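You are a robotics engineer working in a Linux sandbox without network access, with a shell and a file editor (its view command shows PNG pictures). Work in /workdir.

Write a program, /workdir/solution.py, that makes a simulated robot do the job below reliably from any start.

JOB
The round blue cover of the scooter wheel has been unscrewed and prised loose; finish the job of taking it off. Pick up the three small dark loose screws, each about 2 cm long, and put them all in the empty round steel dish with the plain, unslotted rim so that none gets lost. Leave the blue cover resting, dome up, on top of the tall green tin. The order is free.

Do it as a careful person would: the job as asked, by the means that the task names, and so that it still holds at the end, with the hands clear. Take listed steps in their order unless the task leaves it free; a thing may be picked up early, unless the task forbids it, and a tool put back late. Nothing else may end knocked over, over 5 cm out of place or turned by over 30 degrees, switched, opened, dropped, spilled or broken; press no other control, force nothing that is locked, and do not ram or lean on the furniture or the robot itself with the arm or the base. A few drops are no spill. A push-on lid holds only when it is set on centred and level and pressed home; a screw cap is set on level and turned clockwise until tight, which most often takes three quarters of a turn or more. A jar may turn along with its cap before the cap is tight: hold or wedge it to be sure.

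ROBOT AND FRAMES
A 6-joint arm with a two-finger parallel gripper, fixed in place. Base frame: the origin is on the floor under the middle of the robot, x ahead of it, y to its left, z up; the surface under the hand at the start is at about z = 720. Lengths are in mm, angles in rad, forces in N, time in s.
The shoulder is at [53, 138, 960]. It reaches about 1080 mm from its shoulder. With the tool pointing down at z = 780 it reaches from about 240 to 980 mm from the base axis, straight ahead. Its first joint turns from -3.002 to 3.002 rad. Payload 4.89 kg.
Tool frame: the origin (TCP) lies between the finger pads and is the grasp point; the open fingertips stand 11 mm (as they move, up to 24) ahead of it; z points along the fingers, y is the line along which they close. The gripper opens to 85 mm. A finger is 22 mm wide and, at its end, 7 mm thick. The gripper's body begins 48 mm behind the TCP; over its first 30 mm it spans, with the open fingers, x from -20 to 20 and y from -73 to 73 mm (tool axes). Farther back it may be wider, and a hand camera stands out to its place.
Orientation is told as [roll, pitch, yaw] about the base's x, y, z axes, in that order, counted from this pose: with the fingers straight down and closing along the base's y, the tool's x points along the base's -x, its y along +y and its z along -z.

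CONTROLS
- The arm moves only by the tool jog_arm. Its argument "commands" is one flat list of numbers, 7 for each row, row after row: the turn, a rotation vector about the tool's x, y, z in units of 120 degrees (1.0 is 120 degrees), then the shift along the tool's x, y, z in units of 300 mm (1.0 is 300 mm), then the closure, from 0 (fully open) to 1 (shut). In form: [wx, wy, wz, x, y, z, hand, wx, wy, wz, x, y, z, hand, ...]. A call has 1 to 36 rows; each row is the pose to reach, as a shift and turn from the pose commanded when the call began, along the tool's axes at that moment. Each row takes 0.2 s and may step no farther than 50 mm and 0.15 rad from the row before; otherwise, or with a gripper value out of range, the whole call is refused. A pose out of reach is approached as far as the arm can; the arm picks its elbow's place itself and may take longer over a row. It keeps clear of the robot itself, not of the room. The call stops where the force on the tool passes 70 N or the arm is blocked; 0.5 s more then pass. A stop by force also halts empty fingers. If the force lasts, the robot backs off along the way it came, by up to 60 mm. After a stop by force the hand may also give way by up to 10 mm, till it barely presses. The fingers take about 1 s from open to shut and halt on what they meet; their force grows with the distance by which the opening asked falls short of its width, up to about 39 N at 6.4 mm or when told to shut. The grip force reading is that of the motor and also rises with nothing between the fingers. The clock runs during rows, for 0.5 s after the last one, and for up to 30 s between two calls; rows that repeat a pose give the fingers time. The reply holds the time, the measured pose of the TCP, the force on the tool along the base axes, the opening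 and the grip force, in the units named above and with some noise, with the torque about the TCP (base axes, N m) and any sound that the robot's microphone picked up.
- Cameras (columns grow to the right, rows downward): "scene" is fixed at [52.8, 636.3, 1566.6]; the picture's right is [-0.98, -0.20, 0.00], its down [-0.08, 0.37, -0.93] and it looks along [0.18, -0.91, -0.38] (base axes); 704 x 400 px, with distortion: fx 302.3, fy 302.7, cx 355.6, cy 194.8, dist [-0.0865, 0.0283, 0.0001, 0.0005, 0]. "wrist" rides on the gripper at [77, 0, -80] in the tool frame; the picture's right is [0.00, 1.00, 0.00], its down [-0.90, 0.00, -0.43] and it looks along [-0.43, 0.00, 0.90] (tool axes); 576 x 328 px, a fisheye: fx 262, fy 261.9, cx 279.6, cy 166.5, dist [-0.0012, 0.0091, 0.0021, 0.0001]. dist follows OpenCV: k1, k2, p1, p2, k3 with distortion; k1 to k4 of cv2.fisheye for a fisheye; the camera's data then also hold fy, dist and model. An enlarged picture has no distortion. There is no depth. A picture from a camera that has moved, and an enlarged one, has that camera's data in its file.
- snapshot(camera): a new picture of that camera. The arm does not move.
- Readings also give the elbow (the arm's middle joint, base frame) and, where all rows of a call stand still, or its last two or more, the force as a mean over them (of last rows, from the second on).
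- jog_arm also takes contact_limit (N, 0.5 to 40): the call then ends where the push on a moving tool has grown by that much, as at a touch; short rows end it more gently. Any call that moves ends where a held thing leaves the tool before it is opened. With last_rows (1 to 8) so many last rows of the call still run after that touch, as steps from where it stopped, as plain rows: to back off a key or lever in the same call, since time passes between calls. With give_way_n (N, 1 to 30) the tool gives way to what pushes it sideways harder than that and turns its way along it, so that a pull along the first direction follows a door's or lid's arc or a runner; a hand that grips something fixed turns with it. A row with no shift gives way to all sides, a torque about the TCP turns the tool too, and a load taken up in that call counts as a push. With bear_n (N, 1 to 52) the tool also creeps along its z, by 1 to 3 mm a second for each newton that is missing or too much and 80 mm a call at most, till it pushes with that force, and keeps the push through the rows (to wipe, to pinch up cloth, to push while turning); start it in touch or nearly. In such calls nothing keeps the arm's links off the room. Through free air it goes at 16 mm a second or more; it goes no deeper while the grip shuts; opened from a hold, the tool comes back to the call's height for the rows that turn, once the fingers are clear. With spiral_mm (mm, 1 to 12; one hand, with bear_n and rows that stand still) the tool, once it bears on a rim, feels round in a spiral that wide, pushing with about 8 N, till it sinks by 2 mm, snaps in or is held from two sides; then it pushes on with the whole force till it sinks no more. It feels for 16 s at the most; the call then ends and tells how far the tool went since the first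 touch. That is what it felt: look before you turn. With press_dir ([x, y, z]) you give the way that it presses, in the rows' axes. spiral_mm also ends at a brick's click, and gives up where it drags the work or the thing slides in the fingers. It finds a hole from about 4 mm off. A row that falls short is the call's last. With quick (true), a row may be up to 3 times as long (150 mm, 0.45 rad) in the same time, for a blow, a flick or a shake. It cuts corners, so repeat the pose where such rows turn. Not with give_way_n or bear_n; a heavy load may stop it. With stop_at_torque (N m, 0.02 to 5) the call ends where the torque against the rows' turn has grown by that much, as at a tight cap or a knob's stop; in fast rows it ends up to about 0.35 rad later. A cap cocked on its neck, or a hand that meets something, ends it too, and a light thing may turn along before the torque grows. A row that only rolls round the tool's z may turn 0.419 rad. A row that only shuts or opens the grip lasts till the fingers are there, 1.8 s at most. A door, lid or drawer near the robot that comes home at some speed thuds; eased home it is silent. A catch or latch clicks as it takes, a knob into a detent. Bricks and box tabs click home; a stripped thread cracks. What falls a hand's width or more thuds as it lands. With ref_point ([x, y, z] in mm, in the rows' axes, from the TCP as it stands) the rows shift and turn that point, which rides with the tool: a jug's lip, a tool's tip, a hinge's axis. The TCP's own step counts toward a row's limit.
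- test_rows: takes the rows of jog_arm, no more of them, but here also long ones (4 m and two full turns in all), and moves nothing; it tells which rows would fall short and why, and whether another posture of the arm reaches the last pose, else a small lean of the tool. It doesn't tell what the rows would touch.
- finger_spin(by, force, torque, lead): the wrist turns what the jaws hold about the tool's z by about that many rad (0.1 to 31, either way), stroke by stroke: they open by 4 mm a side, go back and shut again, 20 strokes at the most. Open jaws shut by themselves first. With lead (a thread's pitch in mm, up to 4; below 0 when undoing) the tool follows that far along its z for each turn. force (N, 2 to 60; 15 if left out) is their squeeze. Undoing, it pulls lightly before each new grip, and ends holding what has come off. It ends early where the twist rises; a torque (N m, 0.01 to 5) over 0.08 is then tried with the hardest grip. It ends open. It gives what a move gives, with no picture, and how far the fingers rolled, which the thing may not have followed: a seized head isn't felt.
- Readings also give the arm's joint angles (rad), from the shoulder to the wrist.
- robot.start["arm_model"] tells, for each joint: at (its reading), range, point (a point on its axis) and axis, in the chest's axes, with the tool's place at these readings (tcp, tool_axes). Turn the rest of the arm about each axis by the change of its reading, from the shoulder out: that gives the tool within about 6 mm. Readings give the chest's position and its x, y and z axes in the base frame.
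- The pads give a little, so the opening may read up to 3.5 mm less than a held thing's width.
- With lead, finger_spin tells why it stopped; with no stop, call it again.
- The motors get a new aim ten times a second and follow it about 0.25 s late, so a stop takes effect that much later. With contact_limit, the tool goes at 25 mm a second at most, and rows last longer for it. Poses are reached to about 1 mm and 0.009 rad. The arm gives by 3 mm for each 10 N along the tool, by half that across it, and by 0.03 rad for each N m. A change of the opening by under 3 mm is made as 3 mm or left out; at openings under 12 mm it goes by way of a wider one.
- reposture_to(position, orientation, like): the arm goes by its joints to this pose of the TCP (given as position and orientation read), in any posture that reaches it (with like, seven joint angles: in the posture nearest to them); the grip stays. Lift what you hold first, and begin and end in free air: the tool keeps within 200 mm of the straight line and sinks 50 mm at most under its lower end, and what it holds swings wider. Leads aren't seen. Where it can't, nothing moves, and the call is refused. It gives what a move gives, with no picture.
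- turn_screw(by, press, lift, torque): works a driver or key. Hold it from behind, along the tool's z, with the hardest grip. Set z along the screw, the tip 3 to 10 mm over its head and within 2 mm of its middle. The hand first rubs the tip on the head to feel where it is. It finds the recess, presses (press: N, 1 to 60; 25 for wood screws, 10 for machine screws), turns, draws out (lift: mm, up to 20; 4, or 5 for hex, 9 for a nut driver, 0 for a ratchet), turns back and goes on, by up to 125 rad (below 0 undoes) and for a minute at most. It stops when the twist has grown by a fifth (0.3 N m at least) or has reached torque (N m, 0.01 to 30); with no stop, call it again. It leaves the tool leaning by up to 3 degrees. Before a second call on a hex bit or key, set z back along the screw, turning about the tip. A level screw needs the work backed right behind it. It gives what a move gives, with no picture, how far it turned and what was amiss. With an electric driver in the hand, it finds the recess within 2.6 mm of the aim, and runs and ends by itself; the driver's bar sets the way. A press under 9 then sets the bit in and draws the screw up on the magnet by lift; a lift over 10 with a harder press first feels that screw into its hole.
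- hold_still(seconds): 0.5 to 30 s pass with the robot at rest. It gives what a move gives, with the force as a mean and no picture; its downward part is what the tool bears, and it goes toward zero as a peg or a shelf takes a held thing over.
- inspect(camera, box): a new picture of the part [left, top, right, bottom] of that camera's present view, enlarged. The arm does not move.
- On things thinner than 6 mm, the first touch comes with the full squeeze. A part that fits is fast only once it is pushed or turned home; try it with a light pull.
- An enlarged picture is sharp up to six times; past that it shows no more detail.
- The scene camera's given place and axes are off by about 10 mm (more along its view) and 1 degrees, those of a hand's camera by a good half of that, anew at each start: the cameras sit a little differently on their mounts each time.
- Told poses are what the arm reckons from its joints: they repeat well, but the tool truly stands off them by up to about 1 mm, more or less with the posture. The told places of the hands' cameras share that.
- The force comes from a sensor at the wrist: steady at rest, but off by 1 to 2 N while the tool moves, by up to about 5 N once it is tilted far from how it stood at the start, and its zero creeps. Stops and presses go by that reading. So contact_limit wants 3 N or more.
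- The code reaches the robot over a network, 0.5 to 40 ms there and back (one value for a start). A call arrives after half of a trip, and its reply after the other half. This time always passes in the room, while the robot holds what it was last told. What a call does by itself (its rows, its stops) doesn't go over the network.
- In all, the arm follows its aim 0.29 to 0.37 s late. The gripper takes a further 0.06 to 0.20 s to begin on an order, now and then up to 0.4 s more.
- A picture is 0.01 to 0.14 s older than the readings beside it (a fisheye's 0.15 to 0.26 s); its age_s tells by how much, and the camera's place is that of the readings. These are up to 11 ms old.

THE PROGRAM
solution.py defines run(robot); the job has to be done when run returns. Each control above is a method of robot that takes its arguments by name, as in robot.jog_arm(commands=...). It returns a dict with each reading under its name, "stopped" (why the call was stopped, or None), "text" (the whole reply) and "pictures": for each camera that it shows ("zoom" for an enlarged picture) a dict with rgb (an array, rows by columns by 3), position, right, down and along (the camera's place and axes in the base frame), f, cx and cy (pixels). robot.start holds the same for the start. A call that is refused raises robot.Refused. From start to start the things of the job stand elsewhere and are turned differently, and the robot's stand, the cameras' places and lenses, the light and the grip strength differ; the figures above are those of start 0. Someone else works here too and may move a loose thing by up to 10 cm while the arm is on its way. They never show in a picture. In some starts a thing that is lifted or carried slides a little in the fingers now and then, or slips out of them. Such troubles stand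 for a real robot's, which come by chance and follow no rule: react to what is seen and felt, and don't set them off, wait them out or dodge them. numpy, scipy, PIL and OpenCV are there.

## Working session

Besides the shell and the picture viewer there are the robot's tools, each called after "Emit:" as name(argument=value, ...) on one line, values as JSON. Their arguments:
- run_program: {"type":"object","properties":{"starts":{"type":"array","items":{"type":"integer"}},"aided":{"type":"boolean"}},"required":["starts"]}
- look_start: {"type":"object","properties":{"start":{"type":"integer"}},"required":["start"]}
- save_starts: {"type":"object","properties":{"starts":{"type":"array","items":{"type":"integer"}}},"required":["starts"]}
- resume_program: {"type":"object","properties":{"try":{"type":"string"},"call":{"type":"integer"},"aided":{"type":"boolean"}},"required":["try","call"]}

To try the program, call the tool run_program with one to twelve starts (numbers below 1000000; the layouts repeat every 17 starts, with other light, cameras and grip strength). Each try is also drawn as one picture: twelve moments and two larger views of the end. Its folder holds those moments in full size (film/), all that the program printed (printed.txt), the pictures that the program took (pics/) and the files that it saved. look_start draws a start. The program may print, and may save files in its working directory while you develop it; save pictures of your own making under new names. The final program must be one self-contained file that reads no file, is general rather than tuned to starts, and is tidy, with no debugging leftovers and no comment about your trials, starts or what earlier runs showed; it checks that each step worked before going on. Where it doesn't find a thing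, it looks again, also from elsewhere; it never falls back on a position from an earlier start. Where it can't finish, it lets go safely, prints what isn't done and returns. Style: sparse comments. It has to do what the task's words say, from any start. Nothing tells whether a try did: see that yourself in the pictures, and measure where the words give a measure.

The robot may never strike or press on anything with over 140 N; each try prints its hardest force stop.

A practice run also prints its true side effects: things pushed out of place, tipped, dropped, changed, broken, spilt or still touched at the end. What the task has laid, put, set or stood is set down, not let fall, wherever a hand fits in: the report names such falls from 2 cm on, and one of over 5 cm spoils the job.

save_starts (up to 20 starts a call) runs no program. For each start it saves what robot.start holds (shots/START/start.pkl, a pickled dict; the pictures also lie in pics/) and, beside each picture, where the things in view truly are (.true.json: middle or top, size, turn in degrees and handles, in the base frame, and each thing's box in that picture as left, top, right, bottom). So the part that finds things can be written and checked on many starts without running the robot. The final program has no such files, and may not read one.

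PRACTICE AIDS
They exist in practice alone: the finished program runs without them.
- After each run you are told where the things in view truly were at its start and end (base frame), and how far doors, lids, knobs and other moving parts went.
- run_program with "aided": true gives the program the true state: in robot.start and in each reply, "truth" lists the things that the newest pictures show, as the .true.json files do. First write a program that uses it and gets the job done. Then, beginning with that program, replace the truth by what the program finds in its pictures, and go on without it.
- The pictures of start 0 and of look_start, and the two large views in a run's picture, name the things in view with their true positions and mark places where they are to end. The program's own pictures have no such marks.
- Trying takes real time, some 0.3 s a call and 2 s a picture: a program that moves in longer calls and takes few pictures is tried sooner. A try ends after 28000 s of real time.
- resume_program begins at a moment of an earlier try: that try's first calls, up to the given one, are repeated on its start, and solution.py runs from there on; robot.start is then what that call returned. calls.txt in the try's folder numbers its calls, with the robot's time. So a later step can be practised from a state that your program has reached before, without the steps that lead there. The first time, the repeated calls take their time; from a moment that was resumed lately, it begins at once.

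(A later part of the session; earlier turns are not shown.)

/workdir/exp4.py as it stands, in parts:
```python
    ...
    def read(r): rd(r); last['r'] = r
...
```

```bash
cd /workdir && sed -n 930,1422p solution.py
```

```text
        self.dish_shifted = False

    def run(self, views):
        arm = self.arm
        self.list_screws(views, self.room.board, WORK_LOW, WORK_HIGH, 0.5)
        if self.bench.dish is None:
            self.view_dish()
        for _ in range(15):
            arm.grip(FULL_GAP)
            screw, views = self.next_screw()
            held = self.pick(screw, views)
            if held is None:
                self.leads.append(screw.centre)
                continue
            try:
                delivered = self.deliver(held)
            finally:
                if arm.holding():
                    self.put_back(screw, held)
            place, self.carried, self.stored = arm.p, self.carried + 1, self.stored + delivered
            arm.grip(FULL_GAP)
            before = len(self.in_dish)
            self.view_dish()
            self.stored = max(self.stored, len(self.in_dish))
            if min(self.carried, len(self.in_dish)) >= SCREW_COUNT:
                return
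            if len(self.in_dish) <= before:
                self.leads.append(place)

    def list_screws(self, views, level, low, high, least):
        """Note the screws outside the dish that the views suggest on a level."""
        dish, surface = self.bench.dish, cKDTree(self.room.surfaces[level][:, :2])

        def wanted(xy):
            outside = dish is None or level > dish[2] or apart(xy, dish) > DISH[1][0] + 5
            new = all(other.level != level or apart(xy, other.centre) > 10 for other in self.doubtful)
            return outside and new and np.hypot(*xy) < 1150 and surface.query(xy)[0] < 150

        low, high = np.maximum(low, surface.mins - 80), np.minimum(high, surface.maxes + 80)
        found = find_screws(views, level, low, high, wanted, least) if views and all(high > low) else []
        self.bench.screws = sorted(found[:SCREW_COUNT], key=lambda screw: len(self.missed_at(screw)))

    def missed_at(self, screw):
        return [R for centre, R in self.misses if apart(centre, screw.centre) < 15]

    def search_spots(self):
        """Where a screw was last in the hand, then the board, then the bench."""
        board, edge, leads = self.room.surfaces[self.room.board], self.room.edge, self.leads[::-1][:3]
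        spots = [np.r_[lead[:2], self.room.board] for lead in leads[:1] if lead[0] > edge - 20]
        spots += [np.r_[lead[:2], self.room.table] for lead in leads if lead[0] < edge + 20]
        spots += [np.array([edge + 80, y, self.room.board]) for y in np.percentile(board[:, 1], [80, 35])]
        return spots + self.bench.spots(self.bench.dish)

    def refit(self, screw, views, reach):
        return fit_screw(views, screw.centre, screw.level, reach, faint=screw.level == self.room.table)

    def look_closely(self, screw):
        """The screw as enlarged views from different sides show it, and those views."""
        views = []
        for stands in (FRONT_STANDS, TOP_STANDS) if screw.level == self.room.board else (TOP_STANDS, FRONT_STANDS):
            views += [self.arm.zoom(screw.centre, 60) for stand in stands
                      if self.bench.aim_at(screw.centre, 270.0, *stand)]
            seen = self.refit(screw, views, 8.0)
            if not 0.3 < seen.score < SURE_SCORE:
                break
        return seen, views

    def next_screw(self):
        """A screw outside the dish with close views of it; the search widens until one is found."""
        bench = self.bench
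        for spot in [None] + self.search_spots():
            if spot is not None:
                on_board = spot[2] == self.room.board
                views = bench.views_of(spot, 300.0, FRONT_STANDS + ((0.0, 0.15),) if on_board else TOP_STANDS)
                self.list_screws(views, spot[2], spot[:2] - 230, spot[:2] + 230, 0.45 if on_board else 0.36)
            while bench.screws:
                screw, views = self.look_closely(bench.screws.pop(0))
                fallen = screw.level == self.room.table and any(apart(screw.centre, p) < 150 for p in self.leads)
                if screw.score > (LIKELY_SCORE if fallen else SURE_SCORE):
                    return screw, views
                if screw.score > 0.3:
                    self.doubtful.append(screw)
        # A fallen screw may be hidden under the dish's rim.
        if self.leads and self.shift_dish(bench.dish + (100, 0, 0)):
            return self.next_screw()
        raise Trouble('no other loose screw was found')

    def shift_dish(self, place):
        """Make room by moving the dish a little way off a place, once at most. True if it moved."""
        if self.dish_shifted:
            return False
        self.dish_shifted = True
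        self.view_dish()
        home = self.bench.dish
        for way in sorted(map(toward, np.arange(16) * np.pi / 8), key=lambda way: way @ (place - home))[:7]:
            self.slide_dish(way)
            if apart(self.bench.dish, home) > 6:
                self.doubtful, self.misses = [], []
                self.leads.append(home - DISH[1][0] * way)
                return True
        return False

    def slide_dish(self, way):
        """Draw the dish along with the shut fingers inside its wall, if there is room that way."""
        bench, arm, dish = self.bench, self.arm, self.bench.dish
        goal, R = dish + DISH_SHIFT * way, hand_down(np.arctan2(dish[1], dish[0]))
        wall = dish + (DISH[1][1] + 8 + finger_reach(0)) * UP + (66 - (fingertips(0) @ R.T @ way).max()) * way
        inside, end = wall - 5 * way, wall + DISH_SHIFT * way
        others = bench.obstacles(over=dish[2] + 50, dish=False)
        if (goal[0] < self.room.front + DISH[0][0] or others.distance(solid(DISH, goal)) < 8
                or others.clearance([(inside, R), (end, R)], 0) < 12
                or any(apart(screw.centre, inside) < 20 for screw in self.in_dish)):
            return
        arm.grip(0.0)
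        if bench.travel(inside + 110 * UP, R) and self.dish_in_place():
            if arm.move(inside + 35 * UP, R, 25.0) and arm.move(inside, R, 6.0, touch=4.0):
                arm.move(end, R, 6.0, touch=15.0)
                arm.move(arm.p - 5 * way, R, 15.0)
            arm.move(arm.p + 110 * UP, R, 20.0)
        arm.grip(FULL_GAP)
        self.view_dish()

    def plan_grasp(self, screw, clutter):
        """The hand's turn that takes the screw most surely, or None."""
        tall = self.bench.obstacles(over=screw.level + 36)
        low = Obstacles(clutter, [screw.centre - 100 * UP])
        radial, missed = np.arctan2(screw.centre[1], screw.centre[0]), self.missed_at(screw)
        if screw.standing:
            yaws = [(radial + d, 0.0) for d in np.arange(-8, 9) * np.pi / 16]
        else:
            square_on = radial + (screw.heading - radial + np.pi / 2) % np.pi - np.pi / 2
            skew_costs = (0, 3, 8, 20, 22, 16, 12, 16, 22, 20, 8, 3)
            yaws = [(square_on + k * np.pi / 12, skew_costs[k % 12]) for k in range(-15, 16)]
        leans = list(itertools.product((0.06, 0.12, 0.24, 0.38, 0.55, 0.72, 0.9), np.arange(12) * np.pi / 6))
        options = []
        for (yaw, cost), (lean, way) in itertools.product(yaws, [(0.0, 0.0)] + leans):
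            R = hand_down(yaw, lean, toward(yaw + way))
            p, gap, bite = screw.grasp(R)
            if abs(yaw - radial) < 2.6 and bite > 2 and tall.clearance([(p, R)], gap) > 2:
                poses = between((p - HOVER * R[:, 2], R), (p, R), 8)
                room = tall.clearance(poses, gap)
                cost += 15 * lean + 25 * abs(R[2, 1]) + 1.5 * abs(yaw - radial) - 4 * min(bite, 5)
                cost += 18 * sum(Rot.from_matrix(R.T @ S).magnitude() < 0.4 for S in missed)
                cost -= np.interp(room, (2, 8, 22), (-20, 8, 22))
                cost -= np.interp(low.clearance(poses, gap), (-3, 2, 10), (-22, 0, 6))
                options += [(cost, p, R)] if room > 2 else []
        for _, p, R in sorted(options, key=lambda option: option[0]):
            postures = (self.arm.solve(q, R) for q in (p + 10 * outward(p), p - HOVER * R[:, 2]))
            if all(q is not None and tall.distance(self.arm.links(q)) > LINK_RADIUS for q in postures):
                return R
        return None

    def pick(self, screw, views):
        """Take the screw and lift it; its points in the tool frame, or None."""
        arm, clutter, tries = self.arm, clutter_round(screw, views), len(self.missed_at(screw))
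        R = self.plan_grasp(screw, clutter) if tries < 5 else None
        if R is None:
            self.doubtful.append(screw)
            if screw.level == self.room.table and apart(screw.centre, self.bench.dish) < 170:
                self.shift_dish(screw.centre)
            return None
        self.misses.append((screw.centre, R))
        (p, gap, _), back = screw.grasp(R), -R[:, 2]
        arm.grip(gap)
        if not self.bench.travel(p + HOVER * back, R, screw.points(), clutter):
            return None

        # A screw that does not show here has been moved, unless the dish or a tool hides it.
        view = arm.zoom(screw.centre, 30)
        if self.refit(screw, [view], 5.0).score > LIKELY_SCORE:
            screw = self.refit(screw, views + [view], 3.0)
        elif tries == 0 and screw.level == self.room.board:
            return None
        p = screw.grasp(R)[0]
        if not arm.follow([(p + 30 * back, R), (p, R)], 8.0, touch=5.0) and np.linalg.norm(arm.p - p) > 2.5 + 2 * tries:
            arm.move(p + HOVER * back, R, 15.0)
            return None
        arm.grip(0.0)
        held = (screw.points() - arm.p) @ arm.R
        if not 3.5 < arm.gap < 23:
            arm.grip(gap)
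        arm.follow([(p + 4 * UP, R), (p + 35 * back, R)], 15.0)
        return held if arm.holding() else None

    def view_dish(self):
        """Look into the dish from above and note where it and the screws in it are."""
        bench, arm = self.bench, self.arm
        for spot in bench.spots(bench.dish):
            bench.aim_at(spot + 20 * UP, 330.0, 0.0, -0.1)
            dish = find_dish([arm.look()], self.room.table, spot[:2] - 200, spot[:2] + 200)
            if dish is not None:
                break
        else:
            raise Trouble('the steel dish was not found')
        bench.dish, self.in_dish, radius = dish, [], DISH[0][0]
        for swing in (0.0, -0.9, 0.9):
            bench.aim_at(dish + 20 * UP, 330.0, swing, -0.1)
            found = find_screws([arm.zoom(dish + 20 * UP, 85)], dish[2] + DISH[1][1], dish[:2] - radius,
                                dish[:2] + radius, lambda xy: apart(xy, dish) < radius, 0.55, 9.0)
            found = [screw for screw in found if apart(screw.centre, dish) < DISH[1][0]]
            self.in_dish = max(self.in_dish, found, key=len)
            if len(self.in_dish) >= min(self.carried, SCREW_COUNT):
                return

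    @staticmethod
    def release_pose(held, R, spot):
        """The TCP at which the held screw, or else a fingertip, is just over the spot."""
        lowest = (np.vstack([held, fingertips(np.ptp(held[:, 1]) + 12)]) @ R.T)[:, 2].min()
        return np.r_[(spot - R @ held.mean(0))[:2], spot[2] + 0.7 - lowest]

    def plan_release(self, held, blocked):
        """The pose that sets the held screw on a free part of the dish's floor."""
        floor, gap = self.bench.dish + DISH[1][1] * UP, np.ptp(held[:, 1]) + 12
        obstacles = self.bench.obstacles(*[screw.points() for screw in self.in_dish])
        shifts = [np.zeros(3)] + [r * toward(a) for r in (15, 30) for a in np.arange(10) * np.pi / 5]
        options = []
        for shift, yaw, lean in itertools.product(shifts, (0.0, -0.6, 0.6), (0.0, 0.2, 0.4)):
            R = hand_down(np.arctan2(floor[1], floor[0]) + yaw, lean, outward(floor))
            p = self.release_pose(held, R, floor + shift)
            room = obstacles.clearance(between((p - 110 * R[:, 2], R), (p, R), 8), gap)
            cost = 15 * lean + 2 * abs(yaw) - 0.02 * np.linalg.norm(shift) - min(room, 14)
            options.append((cost + 20 * sum(apart(p, q) < 14 for q in blocked), p, R))
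        for _, p, R in sorted(options, key=lambda option: option[0]):
            if self.arm.solve(p, R) is not None:
                return p, R
        raise Trouble('the dish is out of reach')

    def dish_in_place(self):
        dish = self.bench.dish
        seen = find_dish([self.arm.look()], dish[2], dish[:2] - 30, dish[:2] + 30, 0.28)
        return seen is not None and apart(seen, dish) < 8

    def deliver(self, held):
        """Set the held screw down in the dish. False if it left the fingers before that."""
        arm, blocked = self.arm, []
        for _ in range(5):
            p, R = self.plan_release(held, blocked)
            above, released = p - 110 * R[:, 2], False
            if self.bench.travel(above, R):
                if arm.move(p - 45 * R[:, 2], R, 25.0) and self.dish_in_place() and arm.move(p - 18 * R[:, 2], R, 15.0):
                    arm.move(p, R, 6.0, touch=4.0)
                    released = arm.holding() and np.linalg.norm(arm.p - p) < 13
                    blocked.append(p)
                if released:
                    arm.grip(arm.gap + 12)
                arm.move(above, R, 20.0)
            if arm.holding():
                self.view_dish()
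            if not arm.holding():
                return released
        raise Trouble('the screw could not be set down in the dish')

    def put_back(self, screw, held):
        arm, R = self.arm, self.misses[-1][1]
        p = self.release_pose(held, R, np.r_[screw.centre[:2], screw.level])
        self.bench.travel(p - HOVER * R[:, 2], R)
        arm.move(p, R, 6.0, touch=4.0)
        arm.grip(arm.gap + 12)
        arm.move(p - HOVER * R[:, 2], R, 15.0)


class CoverTask:
    """Take the cover by its rim with a level hand and rest it on the tin."""

    def __init__(self, bench):
        self.bench, self.arm, self.room = bench, bench.arm, bench.room
        self.seat_height = self.room.table + TIN[1][1] - SEAT_DEPTH
        self.upright = self.arm.q
        self.placed = False

    def run(self):
        arm, bench = self.arm, self.bench
        for _ in range(6):
            self.locate()
            if self.is_seated():
                return
            heading = self.pinch()
            if heading is None:
                continue
            home = arm.pose
            try:
                self.carry_to_tin(heading)
            finally:
                if arm.holding():
                    self.put_back(home)
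            self.look_after_carry()
        if bench.cover is not None and bench.tin is not None:
            self.is_seated()

    def is_seated(self):
        """Note whether the cover rests on the tin; True if it is also well centred."""
        cover, tin = self.bench.cover, self.bench.tin
        off = apart(cover.centre, tin)
        self.placed = off < 45 and abs(cover.centre[2] - self.seat_height) < 12 and cover.tilt < 0.17
        return self.placed and off < 18

    def locate(self):
        """Look from above for whichever of the cover and the tin is not known."""
        bench, table = self.bench, self.room.table
        for spot in bench.spots(self.room.wheel - (0, 200, 0)):
            if bench.cover is None or bench.tin is None:
                self.turn_hand_down()
                views = bench.views_of(spot + 100 * UP, 400.0, ((-0.6, 0.0), (0.0, 0.0), (0.6, 0.0)))
                bench.cover = bench.cover or find_cover(views, table + WHEEL_HEIGHT)
                bench.tin = find_tin(views, table) if bench.tin is None else bench.tin
        if bench.cover is None or bench.tin is None:
            raise Trouble('the cover or the green tin was not found')

    def turn_hand_down(self):
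        arm = self.arm
        if arm.q[5] < 0:
            arm.move(np.r_[arm.p[:2], max(arm.p[2], 1060)])
            if not any(arm.reposture(np.array(p, float), DOWN, self.upright) for p in TURNING_PLACES):
                raise Trouble('the hand cannot be turned down')

    def turn_hand_level(self, centre):
        """Go to where the level hand overlooks the cover, with the wrist flipped. The heading it faces."""
        arm, obstacles, headings = self.arm, self.bench.obstacles(), []
        for heading in np.arange(-1.7, 1.2, 0.1):
            pose = self.overlook(centre, heading, 85), hand_level(heading)
            if self.side_posture(*pose) is not None and obstacles.clearance([pose], FULL_GAP) > 5:
                headings.append(heading)
        for heading in sorted(headings, key=lambda h: abs(h - np.median(headings))):
            p, R = self.overlook(centre, heading, max(190, 1020 - centre[2])), hand_level(heading)
            q = self.side_posture(p, R)
            if arm.q[5] < 0:
                arrived = arm.follow([(np.r_[arm.p[:2], max(arm.p[2], 980)], arm.R), (p, R)])
            else:
                arrived = q is not None and any(self.bench.travel(np.array(start), DOWN) and arm.reposture(p, R, q)
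                                                for start in TURNING_PLACES)
            if arrived:
                return heading
        raise Trouble('the hand cannot be turned level at the cover')

    def side_posture(self, p, R, margin=0.08):
        """Joint angles for the pose with the wrist flipped, or None."""
        q = self.arm.solve(p, R, SIDE_POSTURE, margin)
        return q if q is not None and q[5] < -0.35 else None

    @staticmethod
    def overlook(centre, heading, height):
        return centre - 185 * toward(heading) + height * UP

    def view_from_side(self, centre, heading, heights):
        views = []
        for height in heights:
            self.arm.move(self.overlook(centre, heading, height), hand_level(heading))
            views.append(self.arm.look())
        return views

    def pinch_headings(self, cover):
        """Headings from which the rim can be pinched, those with most room under it first."""
        top = plane_grid((self.room.front, cover.centre[1] - 450), cover.centre + 450, 8.0, self.room.table)
        obstacles, options = self.bench.obstacles(top.reshape(-1, 3), cover=False), []
        for heading in np.arange(-1.7, 1.2, 0.05):
            p, R = cover.pinch(heading)
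            before = p - 0.85 * RIM_APPROACH * R[:, 2]
            room = obstacles.clearance(between((before, R), (p, R), 5), PINCH_GAP)
            q = self.side_posture(before, R, 0.06)
            if room > -2 and q is not None and self.arm.solve(p, R, q) is not None:
                options.append((min(room, 10) - 60 * max(q[3] - 2.68, 0) - abs(q[3] - 2.5), heading))
        return [heading for _, heading in sorted(options, reverse=True)]

    def pinch(self):
        """Take the cover by its rim. The heading it is held from, or None."""
        arm, bench = self.arm, self.bench
        centre = bench.cover.centre
        if not self.pinch_headings(bench.cover):
            raise Trouble('no part of the rim of the cover can be reached')
        heading = self.turn_hand_level(centre)
        arm.grip(FULL_GAP)
        cover = bench.cover = find_cover(self.view_from_side(centre, heading, (170, 85)), centre[2], centre)
        if cover is None or apart(cover.centre, centre) > 25:
            return None
        for heading in self.pinch_headings(cover)[:12]:
            p, R = cover.pinch(heading)
            p, before = p + 1.5 * UP, p + 1.5 * UP - 0.85 * RIM_APPROACH * R[:, 2]
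            if arm.can_pass((before + 45 * UP, R), (before, R), (p, R)):
                break
        else:
            raise Trouble('the arm cannot pass to the rim of the cover')
        arm.grip(PINCH_GAP)
        arm.move(before + 45 * UP, R, 25.0)
        if arm.move(before, R, 15.0, touch=10.0):
            arm.move(p, R, 8.0, touch=6.0)
        if np.linalg.norm(arm.p - p) < 9:
            arm.grip(0.0)
            if arm.holding() and arm.gap < 10:
                return heading
        self.let_go(PINCH_GAP)
        return None

    def let_go(self, gap):
        arm = self.arm
        arm.grip(gap)
        arm.move(arm.p - RIM_APPROACH * arm.R[:, 2], step=12.0)
        arm.move(arm.p + 70 * UP, step=25.0)

    def seat_heading(self, heading):
        """The heading, near the given one, that leaves the hand most room at the tin."""
        seat = Cover(np.r_[self.bench.tin[:2], self.seat_height])
        obstacles, options = Obstacles(self.room.things, self.room.tyre), []
        for h in np.arange(-1.5, 0.3, 0.1):
            p, R = seat.pinch(h)
            clear = p - RIM_APPROACH * R[:, 2]
            if all(self.side_posture(q, R, 0.15) is not None for q in (p + CARRY_HEIGHT * UP, clear)):
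                room = obstacles.clearance(between((clear, R), (p, R), 3), RELEASE_GAP)
                options.append((min(room, 40) - 10 * abs(h - heading), h))
        return max(options)[1] if options else heading

    def carry_to_tin(self, heading):
        """Carry the pinched cover over and set it down on the tin, unless it leaves the fingers."""
        arm, bench = self.arm, self.bench
        p, R = Cover(np.zeros(3)).pinch(heading)
        centre, normal = R.T @ -p, R.T @ UP
        heading = self.seat_heading(heading)

        def over(xy, height):
            """The hand's pose with the cover level and its middle that high over its seat."""
            R = hand_level(heading)
            R = turn(np.cross(R @ normal, UP)) @ R
            return np.r_[xy[:2], self.seat_height + height] - R @ centre, R

        def carry(*poses, step=20.0, touch=None):
            arm.follow(list(poses), step, touch)
            return arm.holding()

        def look():
            """A new view, which also tells how the cover now sits in the fingers."""
            nonlocal centre, normal
            cover = fit_held_cover(arm.look(), Cover(arm.p + arm.R @ centre, arm.R @ normal))
            centre, normal = arm.R.T @ (cover.centre - arm.p), arm.R.T @ cover.normal
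            return arm.view

        lifted, goal = (arm.p + 50 * UP, arm.R), over(bench.tin, CARRY_HEIGHT)
        p, R = between(lifted, goal, 4)[0]
        if not carry((arm.p + 8 * UP, arm.R), lifted, (np.r_[p[:2], goal[0][2]], R), goal, step=35.0):
            return
        for shift in ((0, 0, 0), (0, 130, 0), (-110, -60, 0), (90, -90, 0)):
            for _ in range(3):
                p, R = over(bench.tin + shift, CARRY_HEIGHT)
                if apart(p, arm.p) > 4 and not carry((p, R)):
                    return
                tin = find_tin([look()], self.room.table, bench.tin)
                if tin is None:
                    break
                moved, shift = apart(tin, bench.tin + shift) > 6, np.zeros(3)
                bench.tin = tin if moved else (tin + bench.tin) / 2
                if not moved:
                    if carry(over(bench.tin, 18), step=20.0):
                        carry(over(bench.tin, -1.5), step=5.0, touch=5.0)
                        self.let_go(RELEASE_GAP)
                    return
        bench.tin = None

    def put_back(self, home):
        arm, (p, R) = self.arm, home
        height = self.seat_height + CARRY_HEIGHT + 10
        arm.follow([(np.r_[arm.p[:2], height], arm.R), (np.r_[p[:2], height], R), (p + 20 * UP, R)], 20.0)
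        arm.move(p, R, 5.0, 6.0)
        self.let_go(PINCH_GAP)

    def look_after_carry(self):
        """See where the cover is now, from where the hand let go of it or lost it."""
        arm, bench = self.arm, self.bench
        heading, seated = np.arctan2(arm.R[1, 2], arm.R[0, 2]), arm.asked_gap > 0
        centre = arm.p + (PINCH_RADIUS + RIM_APPROACH) * toward(heading) - 70 * UP
        arm.grip(FULL_GAP)
        views = self.view_from_side(centre, heading, (70, 150))
        bench.cover = find_cover(views, centre[2] if seated else self.room.table + WHEEL_HEIGHT / 2, centre)
        tin = find_tin(views, self.room.table, bench.tin)
        bench.tin = bench.tin if tin is None else tin


def run(robot):
    bench = Bench(Arm(robot))
    try:
        views = bench.survey()
    except (Trouble, robot.Refused) as trouble:
        print(f'Nothing is done: {trouble}.')
        return
    screws, cover = ScrewTask(bench), CoverTask(bench)
    for step in (lambda: screws.run(views), cover.run):
        try:
            step()
        except (Trouble, robot.Refused) as trouble:
            print(f'Gave up a step: {trouble}.')
    if screws.stored < SCREW_COUNT:
        print(f'Not done: only {screws.stored} of {SCREW_COUNT} screws are in the dish.')
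    if not cover.placed:
        print('Not done: the cover is not resting on the green tin.')
    if screws.stored >= SCREW_COUNT and cover.placed:
        print('Done: the screws are in the dish and the cover rests on the tin.')
```

```bash
cd /workdir && ls runs | tail -8; ls runs/038* | head -30; cat summ.py; cat foot_near.py; cat foot.py; cat build.sh
```

```text
039_start7005
039_start7006
039_start7007
039_start7008
039_start7009
039_start7010
039_start7011
039_start7012
runs/038_start229:
calls.txt
film
film.png
log.pkl
notes.txt
pics
printed.txt
solution.py

runs/038_start242:
calls.txt
film
film.png
log.pkl
notes.txt
pics
printed.txt
solution.py

runs/038_start243:
calls.txt
film
film.png
log.pkl
notes.txt
pics
printed.txt
solution.py

import sys,re,glob
for d in sorted(glob.glob(f'runs/{sys.argv[1]}_*'),key=lambda d:int(d.split('start')[1])):
    L=open(d+'/notes.txt').read().split('\n'); out=[]
    for l in L:
        w=l.split()
        if len(w)<3: continue
        t,k=w[0],w[2]
        if k=='confirm': out.append(f"c{w[-1]}{w[-2] if w[-2] in 'LSI' else 'S' if w[-2]=='None' else 'L'}")
        elif k=='short' and 'changed by' in l and max(abs(float(a)-float(b)) for a,b in zip(*[v.split() for v in re.findall(r'\[(.*?)\]',l)[:2]]))>4: out.append('TOUCH@'+t)
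        elif k=='hover' and float(w[-1])<0.6: out.append(f'HOVER{w[-1]}')
        elif k=='closed': out.append(f'g{float(w[-1]):.1f}')
        elif 'left the tool' in l: out.append(f'SLIP@{t}{re.findall(r"\[.*?\]",l)[1]}')
        elif k=='short' and 'limit' in l: out.append('FORCE@'+t)
        elif k=='short' and 'changed by' not in l: out.append('short@'+t)
        elif k=='tight': out.append('t')
        elif k=='no': out.append('NOGRASP')
        elif k=='DROPPED': out.append('D')
        elif k=='shifted': out.append('SHIFT')
        elif k=='stored': out.append(f'={w[3]}/{w[4]}')
        elif k=='set' and w[4]=='False': out.append('NOSET')
        elif k=='pinched': out.append(f'| P{float(w[-1]):.1f}')
        elif k=='held': out.append(f'h{float(w[-1]):.1f}')
        elif k=='result' and abs(float(w[-2]))<50: out.append('R'+re.findall(r"\[.*?\]",l)[0]+w[-1])
    print(d.split('start')[1].rjust(4),' '.join(out))
_deliver = ScrewTask.deliver
_left = [1]
def _dropper(self, held):
    arm = self.arm
    if _left[0] > 0 and arm.p[2] > 840 and self.carried == 2:
        _left[0] -= 1
        rng = np.random.default_rng(int(abs(arm.p[1] * 1000 + arm.mount[0] * 1e4)))
        ob = self.bench.obstacles()
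        for _ in range(50):
            q = self.bench.dish + rng.uniform(81, 88) * toward(rng.normal(0.15, 0.5))
            if q[0] < self.room.edge - 8: break
        R = hand_down(np.arctan2(q[1], q[0]))
        for z in (800, 820, 850, 880, 900):
            q[2] = z
            if ob.clearance([(q, R)], 30) > 8: break
        self.bench.travel(np.r_[q[:2], 910], R); arm.move(q, R, 15.0)
        arm.grip(30.0)
        arm.move(np.r_[q[:2], 910], R)
        arm.look()
        note('DROPPED', q)
        return False
    return _deliver(self, held)
ScrewTask.deliver = _dropper
CoverTask.run = lambda self: None


# ---- dev only
import pickle, time, traceback
_LOG, _TXT, _T = [], [], [0.0]
def _fmt(x):
    if isinstance(x, (float, np.floating)): return f'{x:.2f}'
    if isinstance(x, np.ndarray): return '[' + ' '.join(f'{v:.1f}' if abs(x).max() > 3 else f'{v:.3f}' for v in x.ravel()) + ']'
    if isinstance(x, (list, tuple)): return '(' + ', '.join(_fmt(v) for v in x) + ')'
    return str(x)[:110]
def note(*a):
    _TXT.append(f'{_T[0]:6.1f} #{len(_LOG)-1} ' + ' '.join(_fmt(x) for x in a))
class _Spy:
    def __init__(s, robot): s.r = robot; s.start = robot.start; s.Refused = robot.Refused; s.truth = None
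    def __getattr__(s, n):
        def call(**k):
            r = getattr(s.r, n)(**k)
            _T[0] = r.get('time', _T[0]); _Spy.truth = r.get('truth')
            for l in r['text'].split('\n'):
                if any(w in l for w in ('sound', 'thud', 'heard')): note('SOUND', l)
            return r
        return call
_init = View.__init__
def _vinit(s, pic, tcp, tool, gap, mount):
    _init(s, pic, tcp, tool, gap, mount)
    _LOG.append(dict(pic=pic, p=tcp, R=tool, gap=gap, mount=mount, truth=getattr(_Spy, 'truth', None), tag=f'{_T[0]}'))
View.__init__ = _vinit
_run = run
def run(robot):
    t = time.process_time()
    try:
        _run(_Spy(robot))
    except Exception:
        print(traceback.format_exc()[-900:])
    finally:
        note('cpu', time.process_time() - t)
        open('notes.txt', 'w').write('\n'.join(_TXT) + '\n')
        pickle.dump(_LOG, open('log.pkl', 'wb'))
cat core.py job.py foot.py > solution.py && python3 -c "import solution"
```

```bash
cd /workdir && cut -c1-190 runs/038_start229/notes.txt | sed -n 1,200p | grep -n -i -E "short|grasp|DROPPED|closed|stored|confirm" | head -60
```

```text
6:  51.4 #11 confirm [916.1 -21.0 859.0] 0.68 [916.6 -20.4 859.0] S 0.86
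7:  51.4 #11 grasp [916.6 -20.4 877.9] [0.000 0.000 -1.000] [0.022 1.000 0.000] (28.00, 11.00) 109.39 22.25
9:  63.4 #12 closed [916.6 -20.4 859.0] 0.00 0.87 [0.002 -0.050 -0.674] 11.50
15:  84.4 #15 stored 1 1
16:  92.2 #17 confirm [893.2 161.1 859.0] 0.65 [893.5 161.9 859.0] S 0.89
17:  92.2 #17 grasp [893.5 161.9 877.9] [0.000 0.000 -1.000] [0.017 1.000 0.000] (28.00, 11.00) 92.25 8.72
19: 104.7 #18 closed [893.5 162.1 859.0] 0.00 0.89 [-0.498 -0.200 0.226] 0.00
20: 115.1 #20 confirm [923.3 130.1 859.0] 0.64 [923.4 130.9 859.0] S 0.84
21: 115.1 #20 grasp [923.4 130.9 877.9] [0.000 0.000 -1.000] [-0.140 0.990 0.000] (27.88, 11.00) 109.48 26.15
23: 127.3 #21 closed [923.4 130.9 859.0] 0.00 0.85 [0.102 -0.050 0.426] 11.50
29: 145.9 #24 stored 2 2
31: 167.0 #29 confirm [942.3 183.9 853.6] 0.78 [942.8 184.8 853.6] L 0.75
32: 167.0 #29 grasp [941.0 183.7 874.2] [0.052 0.030 -0.998] [-0.500 0.866 -0.000] (28.00, 4.93) 94.49 7.55
34: 178.1 #30 closed [942.6 184.8 853.6] -2.62 0.75 [0.804 -0.339 0.809] 11.50
35: 187.7 #31 DROPPED [844.3 -1.9 800.0]
40: 201.8 #35 stored 2 2
41: 215.3 #38 confirm [1040.0 -60.8 853.6] 0.51 [1036.5 -58.1 853.6] L 0.35
43: 245.6 #44 confirm [840.1 -13.9 724.1] 0.62 [839.8 -13.5 724.1] L 0.72
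44: 245.6 #44 grasp [835.0 -31.4 743.6] [0.203 0.757 -0.622] [0.966 -0.259 0.000] (28.00, 3.36) 7.58 -1.89
46: 257.1 #44 short [823.8 -73.1 777.8] [823.8 -72.7 778.9] stopped in row 11: the force on the tool changed by as much as was asked; t [-0.600 1.400 2.300]
49: 295.9 #49 confirm [698.8 -146.8 724.1] 0.43 [705.0 -147.0 724.1] L 0.25
50: 309.4 #52 confirm [785.5 -177.2 724.1] 0.37 [785.7 -175.3 724.1] L 0.20
51: 323.2 #55 confirm [840.2 -14.0 724.1] 0.56 [840.1 -13.8 724.1] L 0.71
52: 323.2 #55 grasp [835.2 -31.7 743.6] [0.203 0.757 -0.622] [0.966 -0.259 0.000] (28.00, 3.36) 7.93 -1.66
55: 336.4 #56 short [834.3 -31.9 743.6] [823.5 -71.9 777.7] stopped in row 2: the force on the tool changed by as much as was asked; th [0.6 1.9 4.6]
57: 341.8 #56 short [761.0 -306.6 974.5] [822.3 -76.7 782.5] stopped in row 1: the force on the tool changed by as much as was asked; th [-1.9 -0.7 5.7]
59: 343.4 #56 short [751.6 -339.0 999.4] [821.5 -78.9 784.2] stopped in row 1: the force on the tool changed by as much as was asked; th [-1.8 0.2 4.8]
61: 345.0 #56 short [796.2 -174.0 862.9] [820.1 -82.6 786.7] stopped in row 1: the force on the tool changed by as much as was asked; th [-4.1 -3.0 8.1]
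63: 346.5 #56 short [787.1 -205.2 889.6] [819.8 -85.0 789.1] stopped in row 1: the force on the tool changed by as much as was asked; th [-2.4 -0.2 7.1]
65: 348.1 #56 short [795.1 -176.2 865.0] [819.5 -86.9 791.1] stopped in row 1: the force on the tool changed by as much as was asked; th [-0.7 1.6 5.9]
67: 349.4 #56 short [786.4 -206.7 890.3] [819.2 -89.6 793.2] stopped in row 1: the force on the tool changed by as much as was asked; th [-1.3 2.1 6.7]
69: 350.6 #56 short [770.5 -264.4 937.5] [818.5 -92.1 794.8] stopped in row 1: the force on the tool changed by as much as was asked; th [-1.8 0.5 9.1]
71: 352.0 #56 short [771.2 -265.5 938.6] [817.8 -94.4 796.6] stopped in row 1: the force on the tool changed by as much as was asked; th [-0.9 -0.2 3.5]
74: 377.5 #60 confirm [1013.3 -144.4 853.6] 0.58 [1010.4 -142.7 853.6] L 0.32
75: 384.1 #62 confirm [1071.5 -130.5 853.6] 0.49 [1080.2 -128.2 853.6] L 0.24
79: 446.0 #74 confirm [840.0 -14.1 724.1] 0.54 [839.7 -13.8 724.1] L 0.72
80: 446.0 #74 grasp [836.7 -24.9 746.3] [0.135 0.505 -0.853] [-0.966 0.259 0.000] (28.00, 3.67) 4.50 -2.58
83: 458.2 #75 short [836.5 -24.7 746.3] [829.5 -48.7 787.9] stopped in row 3: the force on the tool changed by as much as was asked; th [-0.200 0.700 1.200]
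85: 467.1 #75 short [795.6 -129.3 925.7] [816.1 -47.0 786.0] stopped in row 1: the force on the tool changed by as much as was asked; th [-10.4 1.6 3.9]
88: 492.6 #80 confirm [707.9 -147.4 724.1] 0.49 [703.2 -141.4 724.1] L 0.23
89: 506.1 #83 confirm [807.2 -193.6 724.1] 0.38 [806.4 -191.9 724.1] L 0.22
90: 520.0 #86 confirm [840.1 -14.0 724.1] 0.57 [839.6 -13.8 724.1] L 0.72
91: 520.0 #86 grasp [842.0 -23.7 748.5] [0.230 0.062 -0.971] [0.683 0.701 0.206] (35.67, 2.25) 7.03 -2.67
93: 530.4 #87 closed [839.8 -14.0 724.1] -1.83 0.68 [-0.018 -0.196 -0.460] 3.60
100: 553.4 #90 stored 3 3
```

View /workdir/runs/038_start229/film.png

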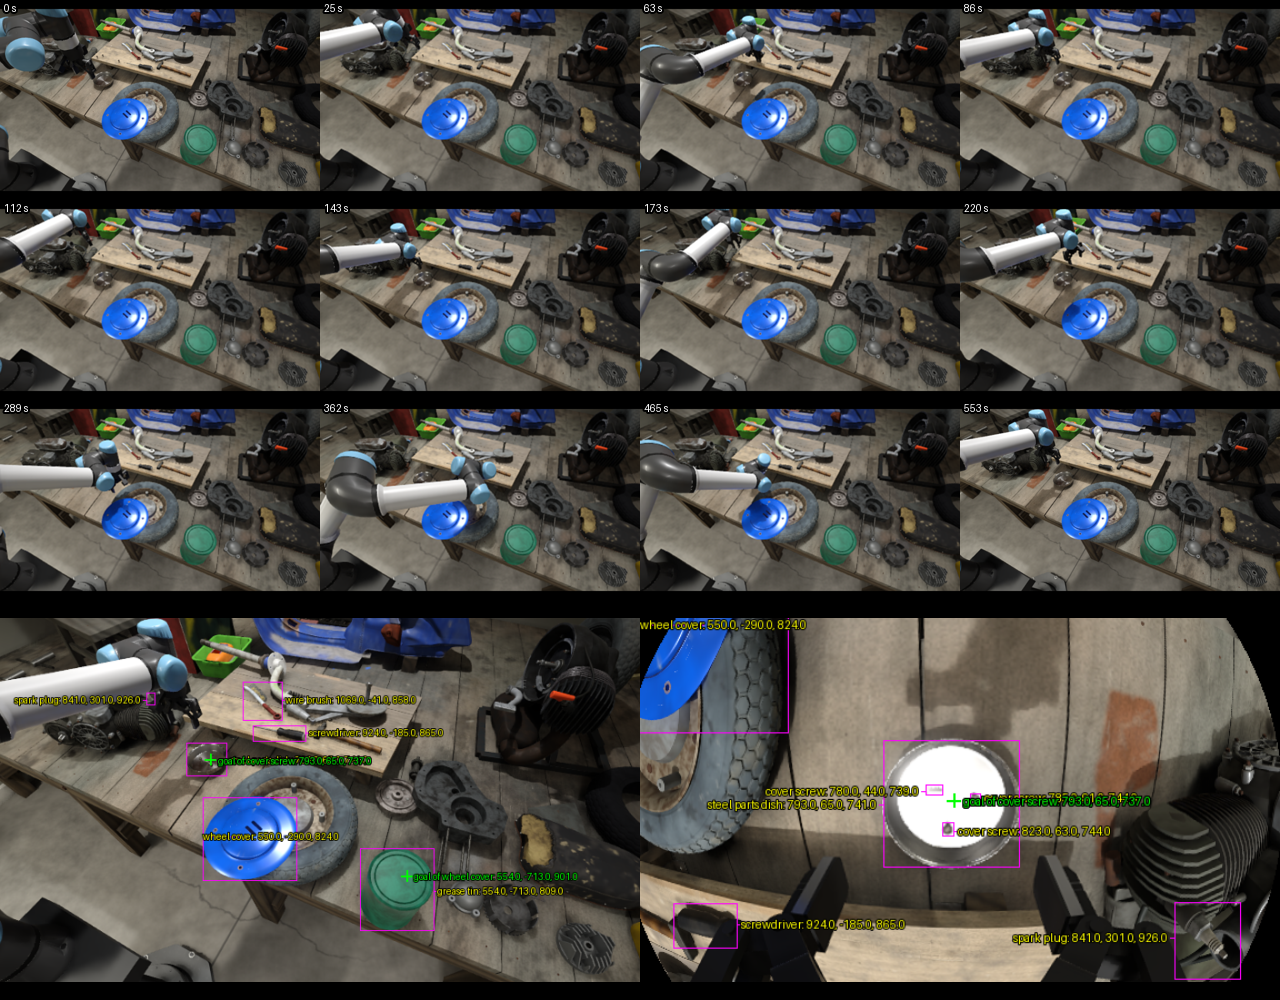

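```bash
cd /workdir && python3 - <<'E'
import glob,re
for d in sorted(glob.glob('runs/0[23]*')):
    try: L=open(d+'/notes.txt').read().split('\n')
    except: continue
    for i,l in enumerate(L):
        w=l.split()
        if len(w)>3 and w[2]=='grasp':
            v=re.findall(r'\[(.*?)\]',l)
            try: z=[float(x) for x in v[1].split()]
            except: continue
            if z[2]>-0.9:
                out=[]
                for m in L[i+1:]:
                    u=m.split()
                    if len(u)<3: continue
                    if u[2] in('confirm',): break
                    if u[2]=='closed': out.append('g'+u[-1])
                    if u[2]=='short': out.append('T')
                    if u[2]=='stored': out.append('='+u[3]+'/'+u[4]); break
                print(d[5:],v[0],v[1],l.split(')')[-1],' '.join(out))
E
```

```text
022_start69 768.0 150.4 745.6 0.545 -0.372 -0.752  2.11 2.78 g20.40 =3/3
022_start78 872.9 32.8 746.3 0.468 -0.232 -0.853  9.95 12.89 T T T
022_start78 872.9 33.2 746.3 0.468 -0.232 -0.853  10.04 12.89 T T T
022_start78 872.8 32.8 746.3 0.468 -0.232 -0.853  10.05 12.89 T T T
022_start78 866.3 28.7 745.4 0.430 0.500 -0.752  6.80 3.34 T T
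022_start78 872.7 32.8 746.3 0.468 -0.232 -0.853  10.08 12.89 T T T
022_start78 866.2 28.7 745.4 0.430 0.500 -0.752  6.75 3.34 T T
022_start78 872.9 32.9 746.3 0.468 -0.232 -0.853  9.93 12.89 T T
022_start78 866.2 28.6 745.4 0.430 0.500 -0.752  6.69 3.34 T T
022_start78 872.9 33.1 746.3 0.468 -0.232 -0.853  10.02 12.89 T T
022_start78 866.4 28.9 745.4 0.430 0.500 -0.752  6.91 3.34 T T
022_start78 872.7 32.9 746.3 0.468 -0.232 -0.853  10.11 12.89 T T T
022_start78 866.0 28.6 745.4 0.430 0.500 -0.752  6.60 3.34 T
022_start81 831.3 107.7 746.6 0.512 0.103 -0.853  3.85 14.93 T
022_start81 831.7 106.9 746.6 0.487 0.191 -0.853  2.38 5.30 T
022_start81 827.3 106.9 745.7 0.659 -0.034 -0.752  8.86 9.84 
022_start81 831.9 106.8 746.6 0.487 0.191 -0.853  2.18 6.90 T
022_start81 827.6 106.8 745.7 0.659 -0.034 -0.752  9.02 9.38 
022_start81 827.7 106.8 745.7 0.659 -0.034 -0.752  9.11 6.72 
022_start81 827.5 106.9 745.7 0.659 -0.034 -0.752  9.01 9.84 
022_start81 831.9 106.8 746.6 0.487 0.191 -0.853  2.17 1.49 T
022_start81 827.7 106.8 745.7 0.659 -0.034 -0.752  9.14 6.72 
022_start81 831.5 106.3 746.6 0.487 0.191 -0.853  2.43 6.03 T
023_start69 840.3 126.3 746.0 0.652 0.098 -0.752  7.54 17.32 g11.70 =2/2
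023_start78 715.4 -45.1 745.1 -0.594 0.286 -0.752  9.19 -1.12 g11.70 =1/1
023_start78 813.3 55.9 746.0 0.421 -0.310 -0.853  11.43 8.74 g11.70 =2/2
023_start86 761.2 105.9 746.9 0.497 -0.161 -0.853  8.05 12.47 g10.80 =1/1
023_start87 820.8 -95.0 748.7 0.519 -0.062 -0.853  18.20 7.59 g4.00 T =1/1
023_start87 817.5 -131.8 746.2 0.502 -0.147 -0.853  18.52 0.37 g10.80 =3/3
024_start86 676.0 31.0 746.6 -0.495 -0.436 -0.752  13.34 8.23 g11.60 =3/3
035_start208 795.5 113.7 746.6 0.493 0.173 -0.853  2.57 -2.94 g9.50 T
035_start212 849.0 130.4 747.2 0.341 -0.396 -0.853  8.36 -3.84 T T
035_start212 848.7 130.4 747.2 0.341 -0.396 -0.853  8.20 -3.84 T T
035_start215 778.1 122.5 743.8 0.511 -0.594 -0.622  18.11 1.33 g11.60 =3/3
036_start226 867.8 56.0 746.7 0.479 0.209 -0.853  15.60 4.32 g11.60 =3/3
036_start232 822.8 98.1 746.2 0.505 0.135 -0.853  12.01 10.91 g10.80 =3/3
037_start229 880.8 79.7 745.9 0.505 0.135 -0.853  8.30 7.95 
037_start229 880.8 80.0 745.9 0.505 0.135 -0.853  8.35 7.95 T
037_start229 880.4 80.2 745.9 0.514 0.097 -0.853  9.43 6.96 T
037_start229 880.5 80.3 745.9 0.514 0.097 -0.853  9.38 6.96 T g0.00
037_start229 880.8 73.2 745.0 0.637 0.171 -0.752  5.55 10.13 g3.20
037_start247 746.5 21.0 754.5 0.240 -0.464 -0.853  10.86 9.35 
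037_start247 741.3 25.0 747.7 0.314 -0.718 -0.622  9.96 9.28 g12.00 T =3/3
038_start229 835.0 -31.4 743.6 0.203 0.757 -0.622  7.58 -1.89 T
038_start229 835.2 -31.7 743.6 0.203 0.757 -0.622  7.93 -1.66 T T T T T T T T T
038_start229 836.7 -24.9 746.3 0.135 0.505 -0.853  4.50 -2.58 T T
038_start243 880.7 48.0 743.5 0.647 -0.441 -0.622  10.45 8.51 g11.50 =3/3
```

```bash
cd /workdir && ls runs/039_start7001; head -c 1500 runs/039_start7001/calls.txt; echo; cat runs/039_start7001/printed.txt; wc -l runs/039_*/calls.txt; grep -n "room > 2\|> 2:" job.py; sed -n 232,268p job.py
```

```text
calls.txt
film
film.png
pics
printed.txt
solution.py
1 1.3 s jog_arm
2 5.0 s jog_arm
3 5.1 s snapshot
4 8.2 s jog_arm
5 8.2 s snapshot
6 11.3 s jog_arm
7 11.4 s snapshot
8 14.1 s jog_arm
9 14.1 s snapshot
10 17.1 s jog_arm
11 17.1 s snapshot
12 19.8 s jog_arm
13 19.8 s snapshot
14 22.1 s jog_arm
15 22.2 s snapshot
16 24.7 s jog_arm
17 24.7 s snapshot
18 26.4 s jog_arm
19 26.5 s snapshot
20 52.9 s jog_arm
21 55.2 s jog_arm
22 55.3 s inspect
23 58.8 s jog_arm
24 58.9 s inspect
25 62.7 s jog_arm
26 65.5 s jog_arm
27 65.5 s inspect
28 67.3 s jog_arm
29 69.7 s jog_arm
30 69.7 s inspect
31 73.3 s jog_arm
32 73.3 s inspect
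33 76.5 s jog_arm
34 78.9 s jog_arm
35 78.9 s inspect
36 82.5 s jog_arm
37 84.0 s jog_arm
38 85.9 s jog_arm
39 88.5 s jog_arm
40 90.0 s jog_arm
41 91.7 s jog_arm
42 91.8 s snapshot
43 93.3 s jog_arm
44 95.1 s jog_arm
45 96.5 s jog_arm
46 98.8 s jog_arm
47 100.5 s jog_arm
48 102.2 s jog_arm
49 102.2 s snapshot
50 103.7 s jog_arm
51 103.7 s inspect
52 105.9 s jog_arm
53 108.5 s jog_arm
54 108.5 s inspect
55 112.1 s jog_arm
56 112.1 s inspect
57 116.0 s jog_arm
58 118.4 s jog_arm
59 118.4 s inspect
60 121.9 s jog_arm
61 123.4 s jog_arm
62 125.4 s jog_arm
63 135.3 s jog_arm
64 137.0 s jog_arm
65 137.0 s snapshot
66 138.6 s jog_arm
67 140.4 s jog_arm
68 141.7 s jog_arm
69 144.0 s jog_arm
70 145.7 s jog_arm
71 147.5 s jog_arm
72 147.5 s snapshot
73 148.9 s jog_arm
74 148.9 s inspect
75 151.3 s jog_arm
76 153.9 s jog_arm
77 153.9 s snapshot
78 157.5 s jog_arm
79 157.5 s snapshot
80 159.9 s jog_arm
81 159.9 s snapshot
82 16
Done: the screws are in the dish and the cover rests on the tin.
  130 runs/039_start7001/calls.txt
  117 runs/039_start7002/calls.txt
  116 runs/039_start7003/calls.txt
  135 runs/039_start7004/calls.txt
  114 runs/039_start7005/calls.txt
  128 runs/039_start7006/calls.txt
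  136 runs/039_start7007/calls.txt
  117 runs/039_start7008/calls.txt
  118 runs/039_start7009/calls.txt
  127 runs/039_start7010/calls.txt
  116 runs/039_start7011/calls.txt
  134 runs/039_start7012/calls.txt
 1488 total
70:            if q is p or min(np.linalg.norm(q - arm.p), np.linalg.norm(q - p)) > 2:
248:            if abs(yaw - radial) < 2.6 and bite > 2 and tall.clearance([(p, R)], gap) > 2:
255:                options += [(cost, p, R)] if room > 2 else []
    def plan_grasp(self, screw, clutter):
        """The hand's turn that takes the screw most surely, or None."""
        tall = self.bench.obstacles(over=screw.level + 36)
        low = Obstacles(clutter, [screw.centre - 100 * UP])
        radial, missed = np.arctan2(screw.centre[1], screw.centre[0]), self.missed_at(screw)
        if screw.standing:
            yaws = [(radial + d, 0.0) for d in np.arange(-8, 9) * np.pi / 16]
        else:
            square_on = radial + (screw.heading - radial + np.pi / 2) % np.pi - np.pi / 2
            skew_costs = (0, 3, 8, 20, 22, 16, 12, 16, 22, 20, 8, 3)
            yaws = [(square_on + k * np.pi / 12, skew_costs[k % 12]) for k in range(-15, 16)]
        leans = list(itertools.product((0.06, 0.12, 0.24, 0.38, 0.55, 0.72, 0.9), np.arange(12) * np.pi / 6))
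        options = []
        for (yaw, cost), (lean, way) in itertools.product(yaws, [(0.0, 0.0)] + leans):
            R = hand_down(yaw, lean, toward(yaw + way))
            p, gap, bite = screw.grasp(R)
            if abs(yaw - radial) < 2.6 and bite > 2 and tall.clearance([(p, R)], gap) > 2:
                poses = between((p - HOVER * R[:, 2], R), (p, R), 8)
                room = tall.clearance(poses, gap)
                cost += 15 * lean + 25 * abs(R[2, 1]) + 1.5 * abs(yaw - radial) - 4 * min(bite, 5)
                cost += 18 * sum(Rot.from_matrix(R.T @ S).magnitude() < 0.4 for S in missed)
                cost -= np.interp(room, (2, 8, 22), (-20, 8, 22))
                cost -= np.interp(low.clearance(poses, gap), (-3, 2, 10), (-22, 0, 6))
                options += [(cost, p, R)] if room > 2 else []
        for _, p, R in sorted(options, key=lambda option: option[0]):
            postures = (self.arm.solve(q, R) for q in (p + 10 * outward(p), p - HOVER * R[:, 2]))
            if all(q is not None and tall.distance(self.arm.links(q)) > LINK_RADIUS for q in postures):
                note('grasp', p, R[:, 2], R[:, 1], screw.grasp(R)[1:], tall.clearance([(p, R)], 28), low.clearance([(p, R)], 28))
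                return R
        return None

    def pick(self, screw, views):
        """Take the screw and lift it; its points in the tool frame, or None."""
        arm, clutter, tries = self.arm, clutter_round(screw, views), len(self.missed_at(screw))
        R = self.plan_grasp(screw, clutter) if tries < 5 else None
        if R is None:
            note('no grasp', screw.centre, tries)
```

```bash
cd /workdir && sed -i 's/options += \[(cost, p, R)\] if room > 2 else \[\]/options += [(cost, p, R)] if room > 2 + 7 * lean else []/' job.py && grep -n "room > 2 + 7" job.py && cat core.py job.py foot.py foot_near.py > solution.py && python3 -c "import solution"
```

```text
255:                options += [(cost, p, R)] if room > 2 + 7 * lean else []
```

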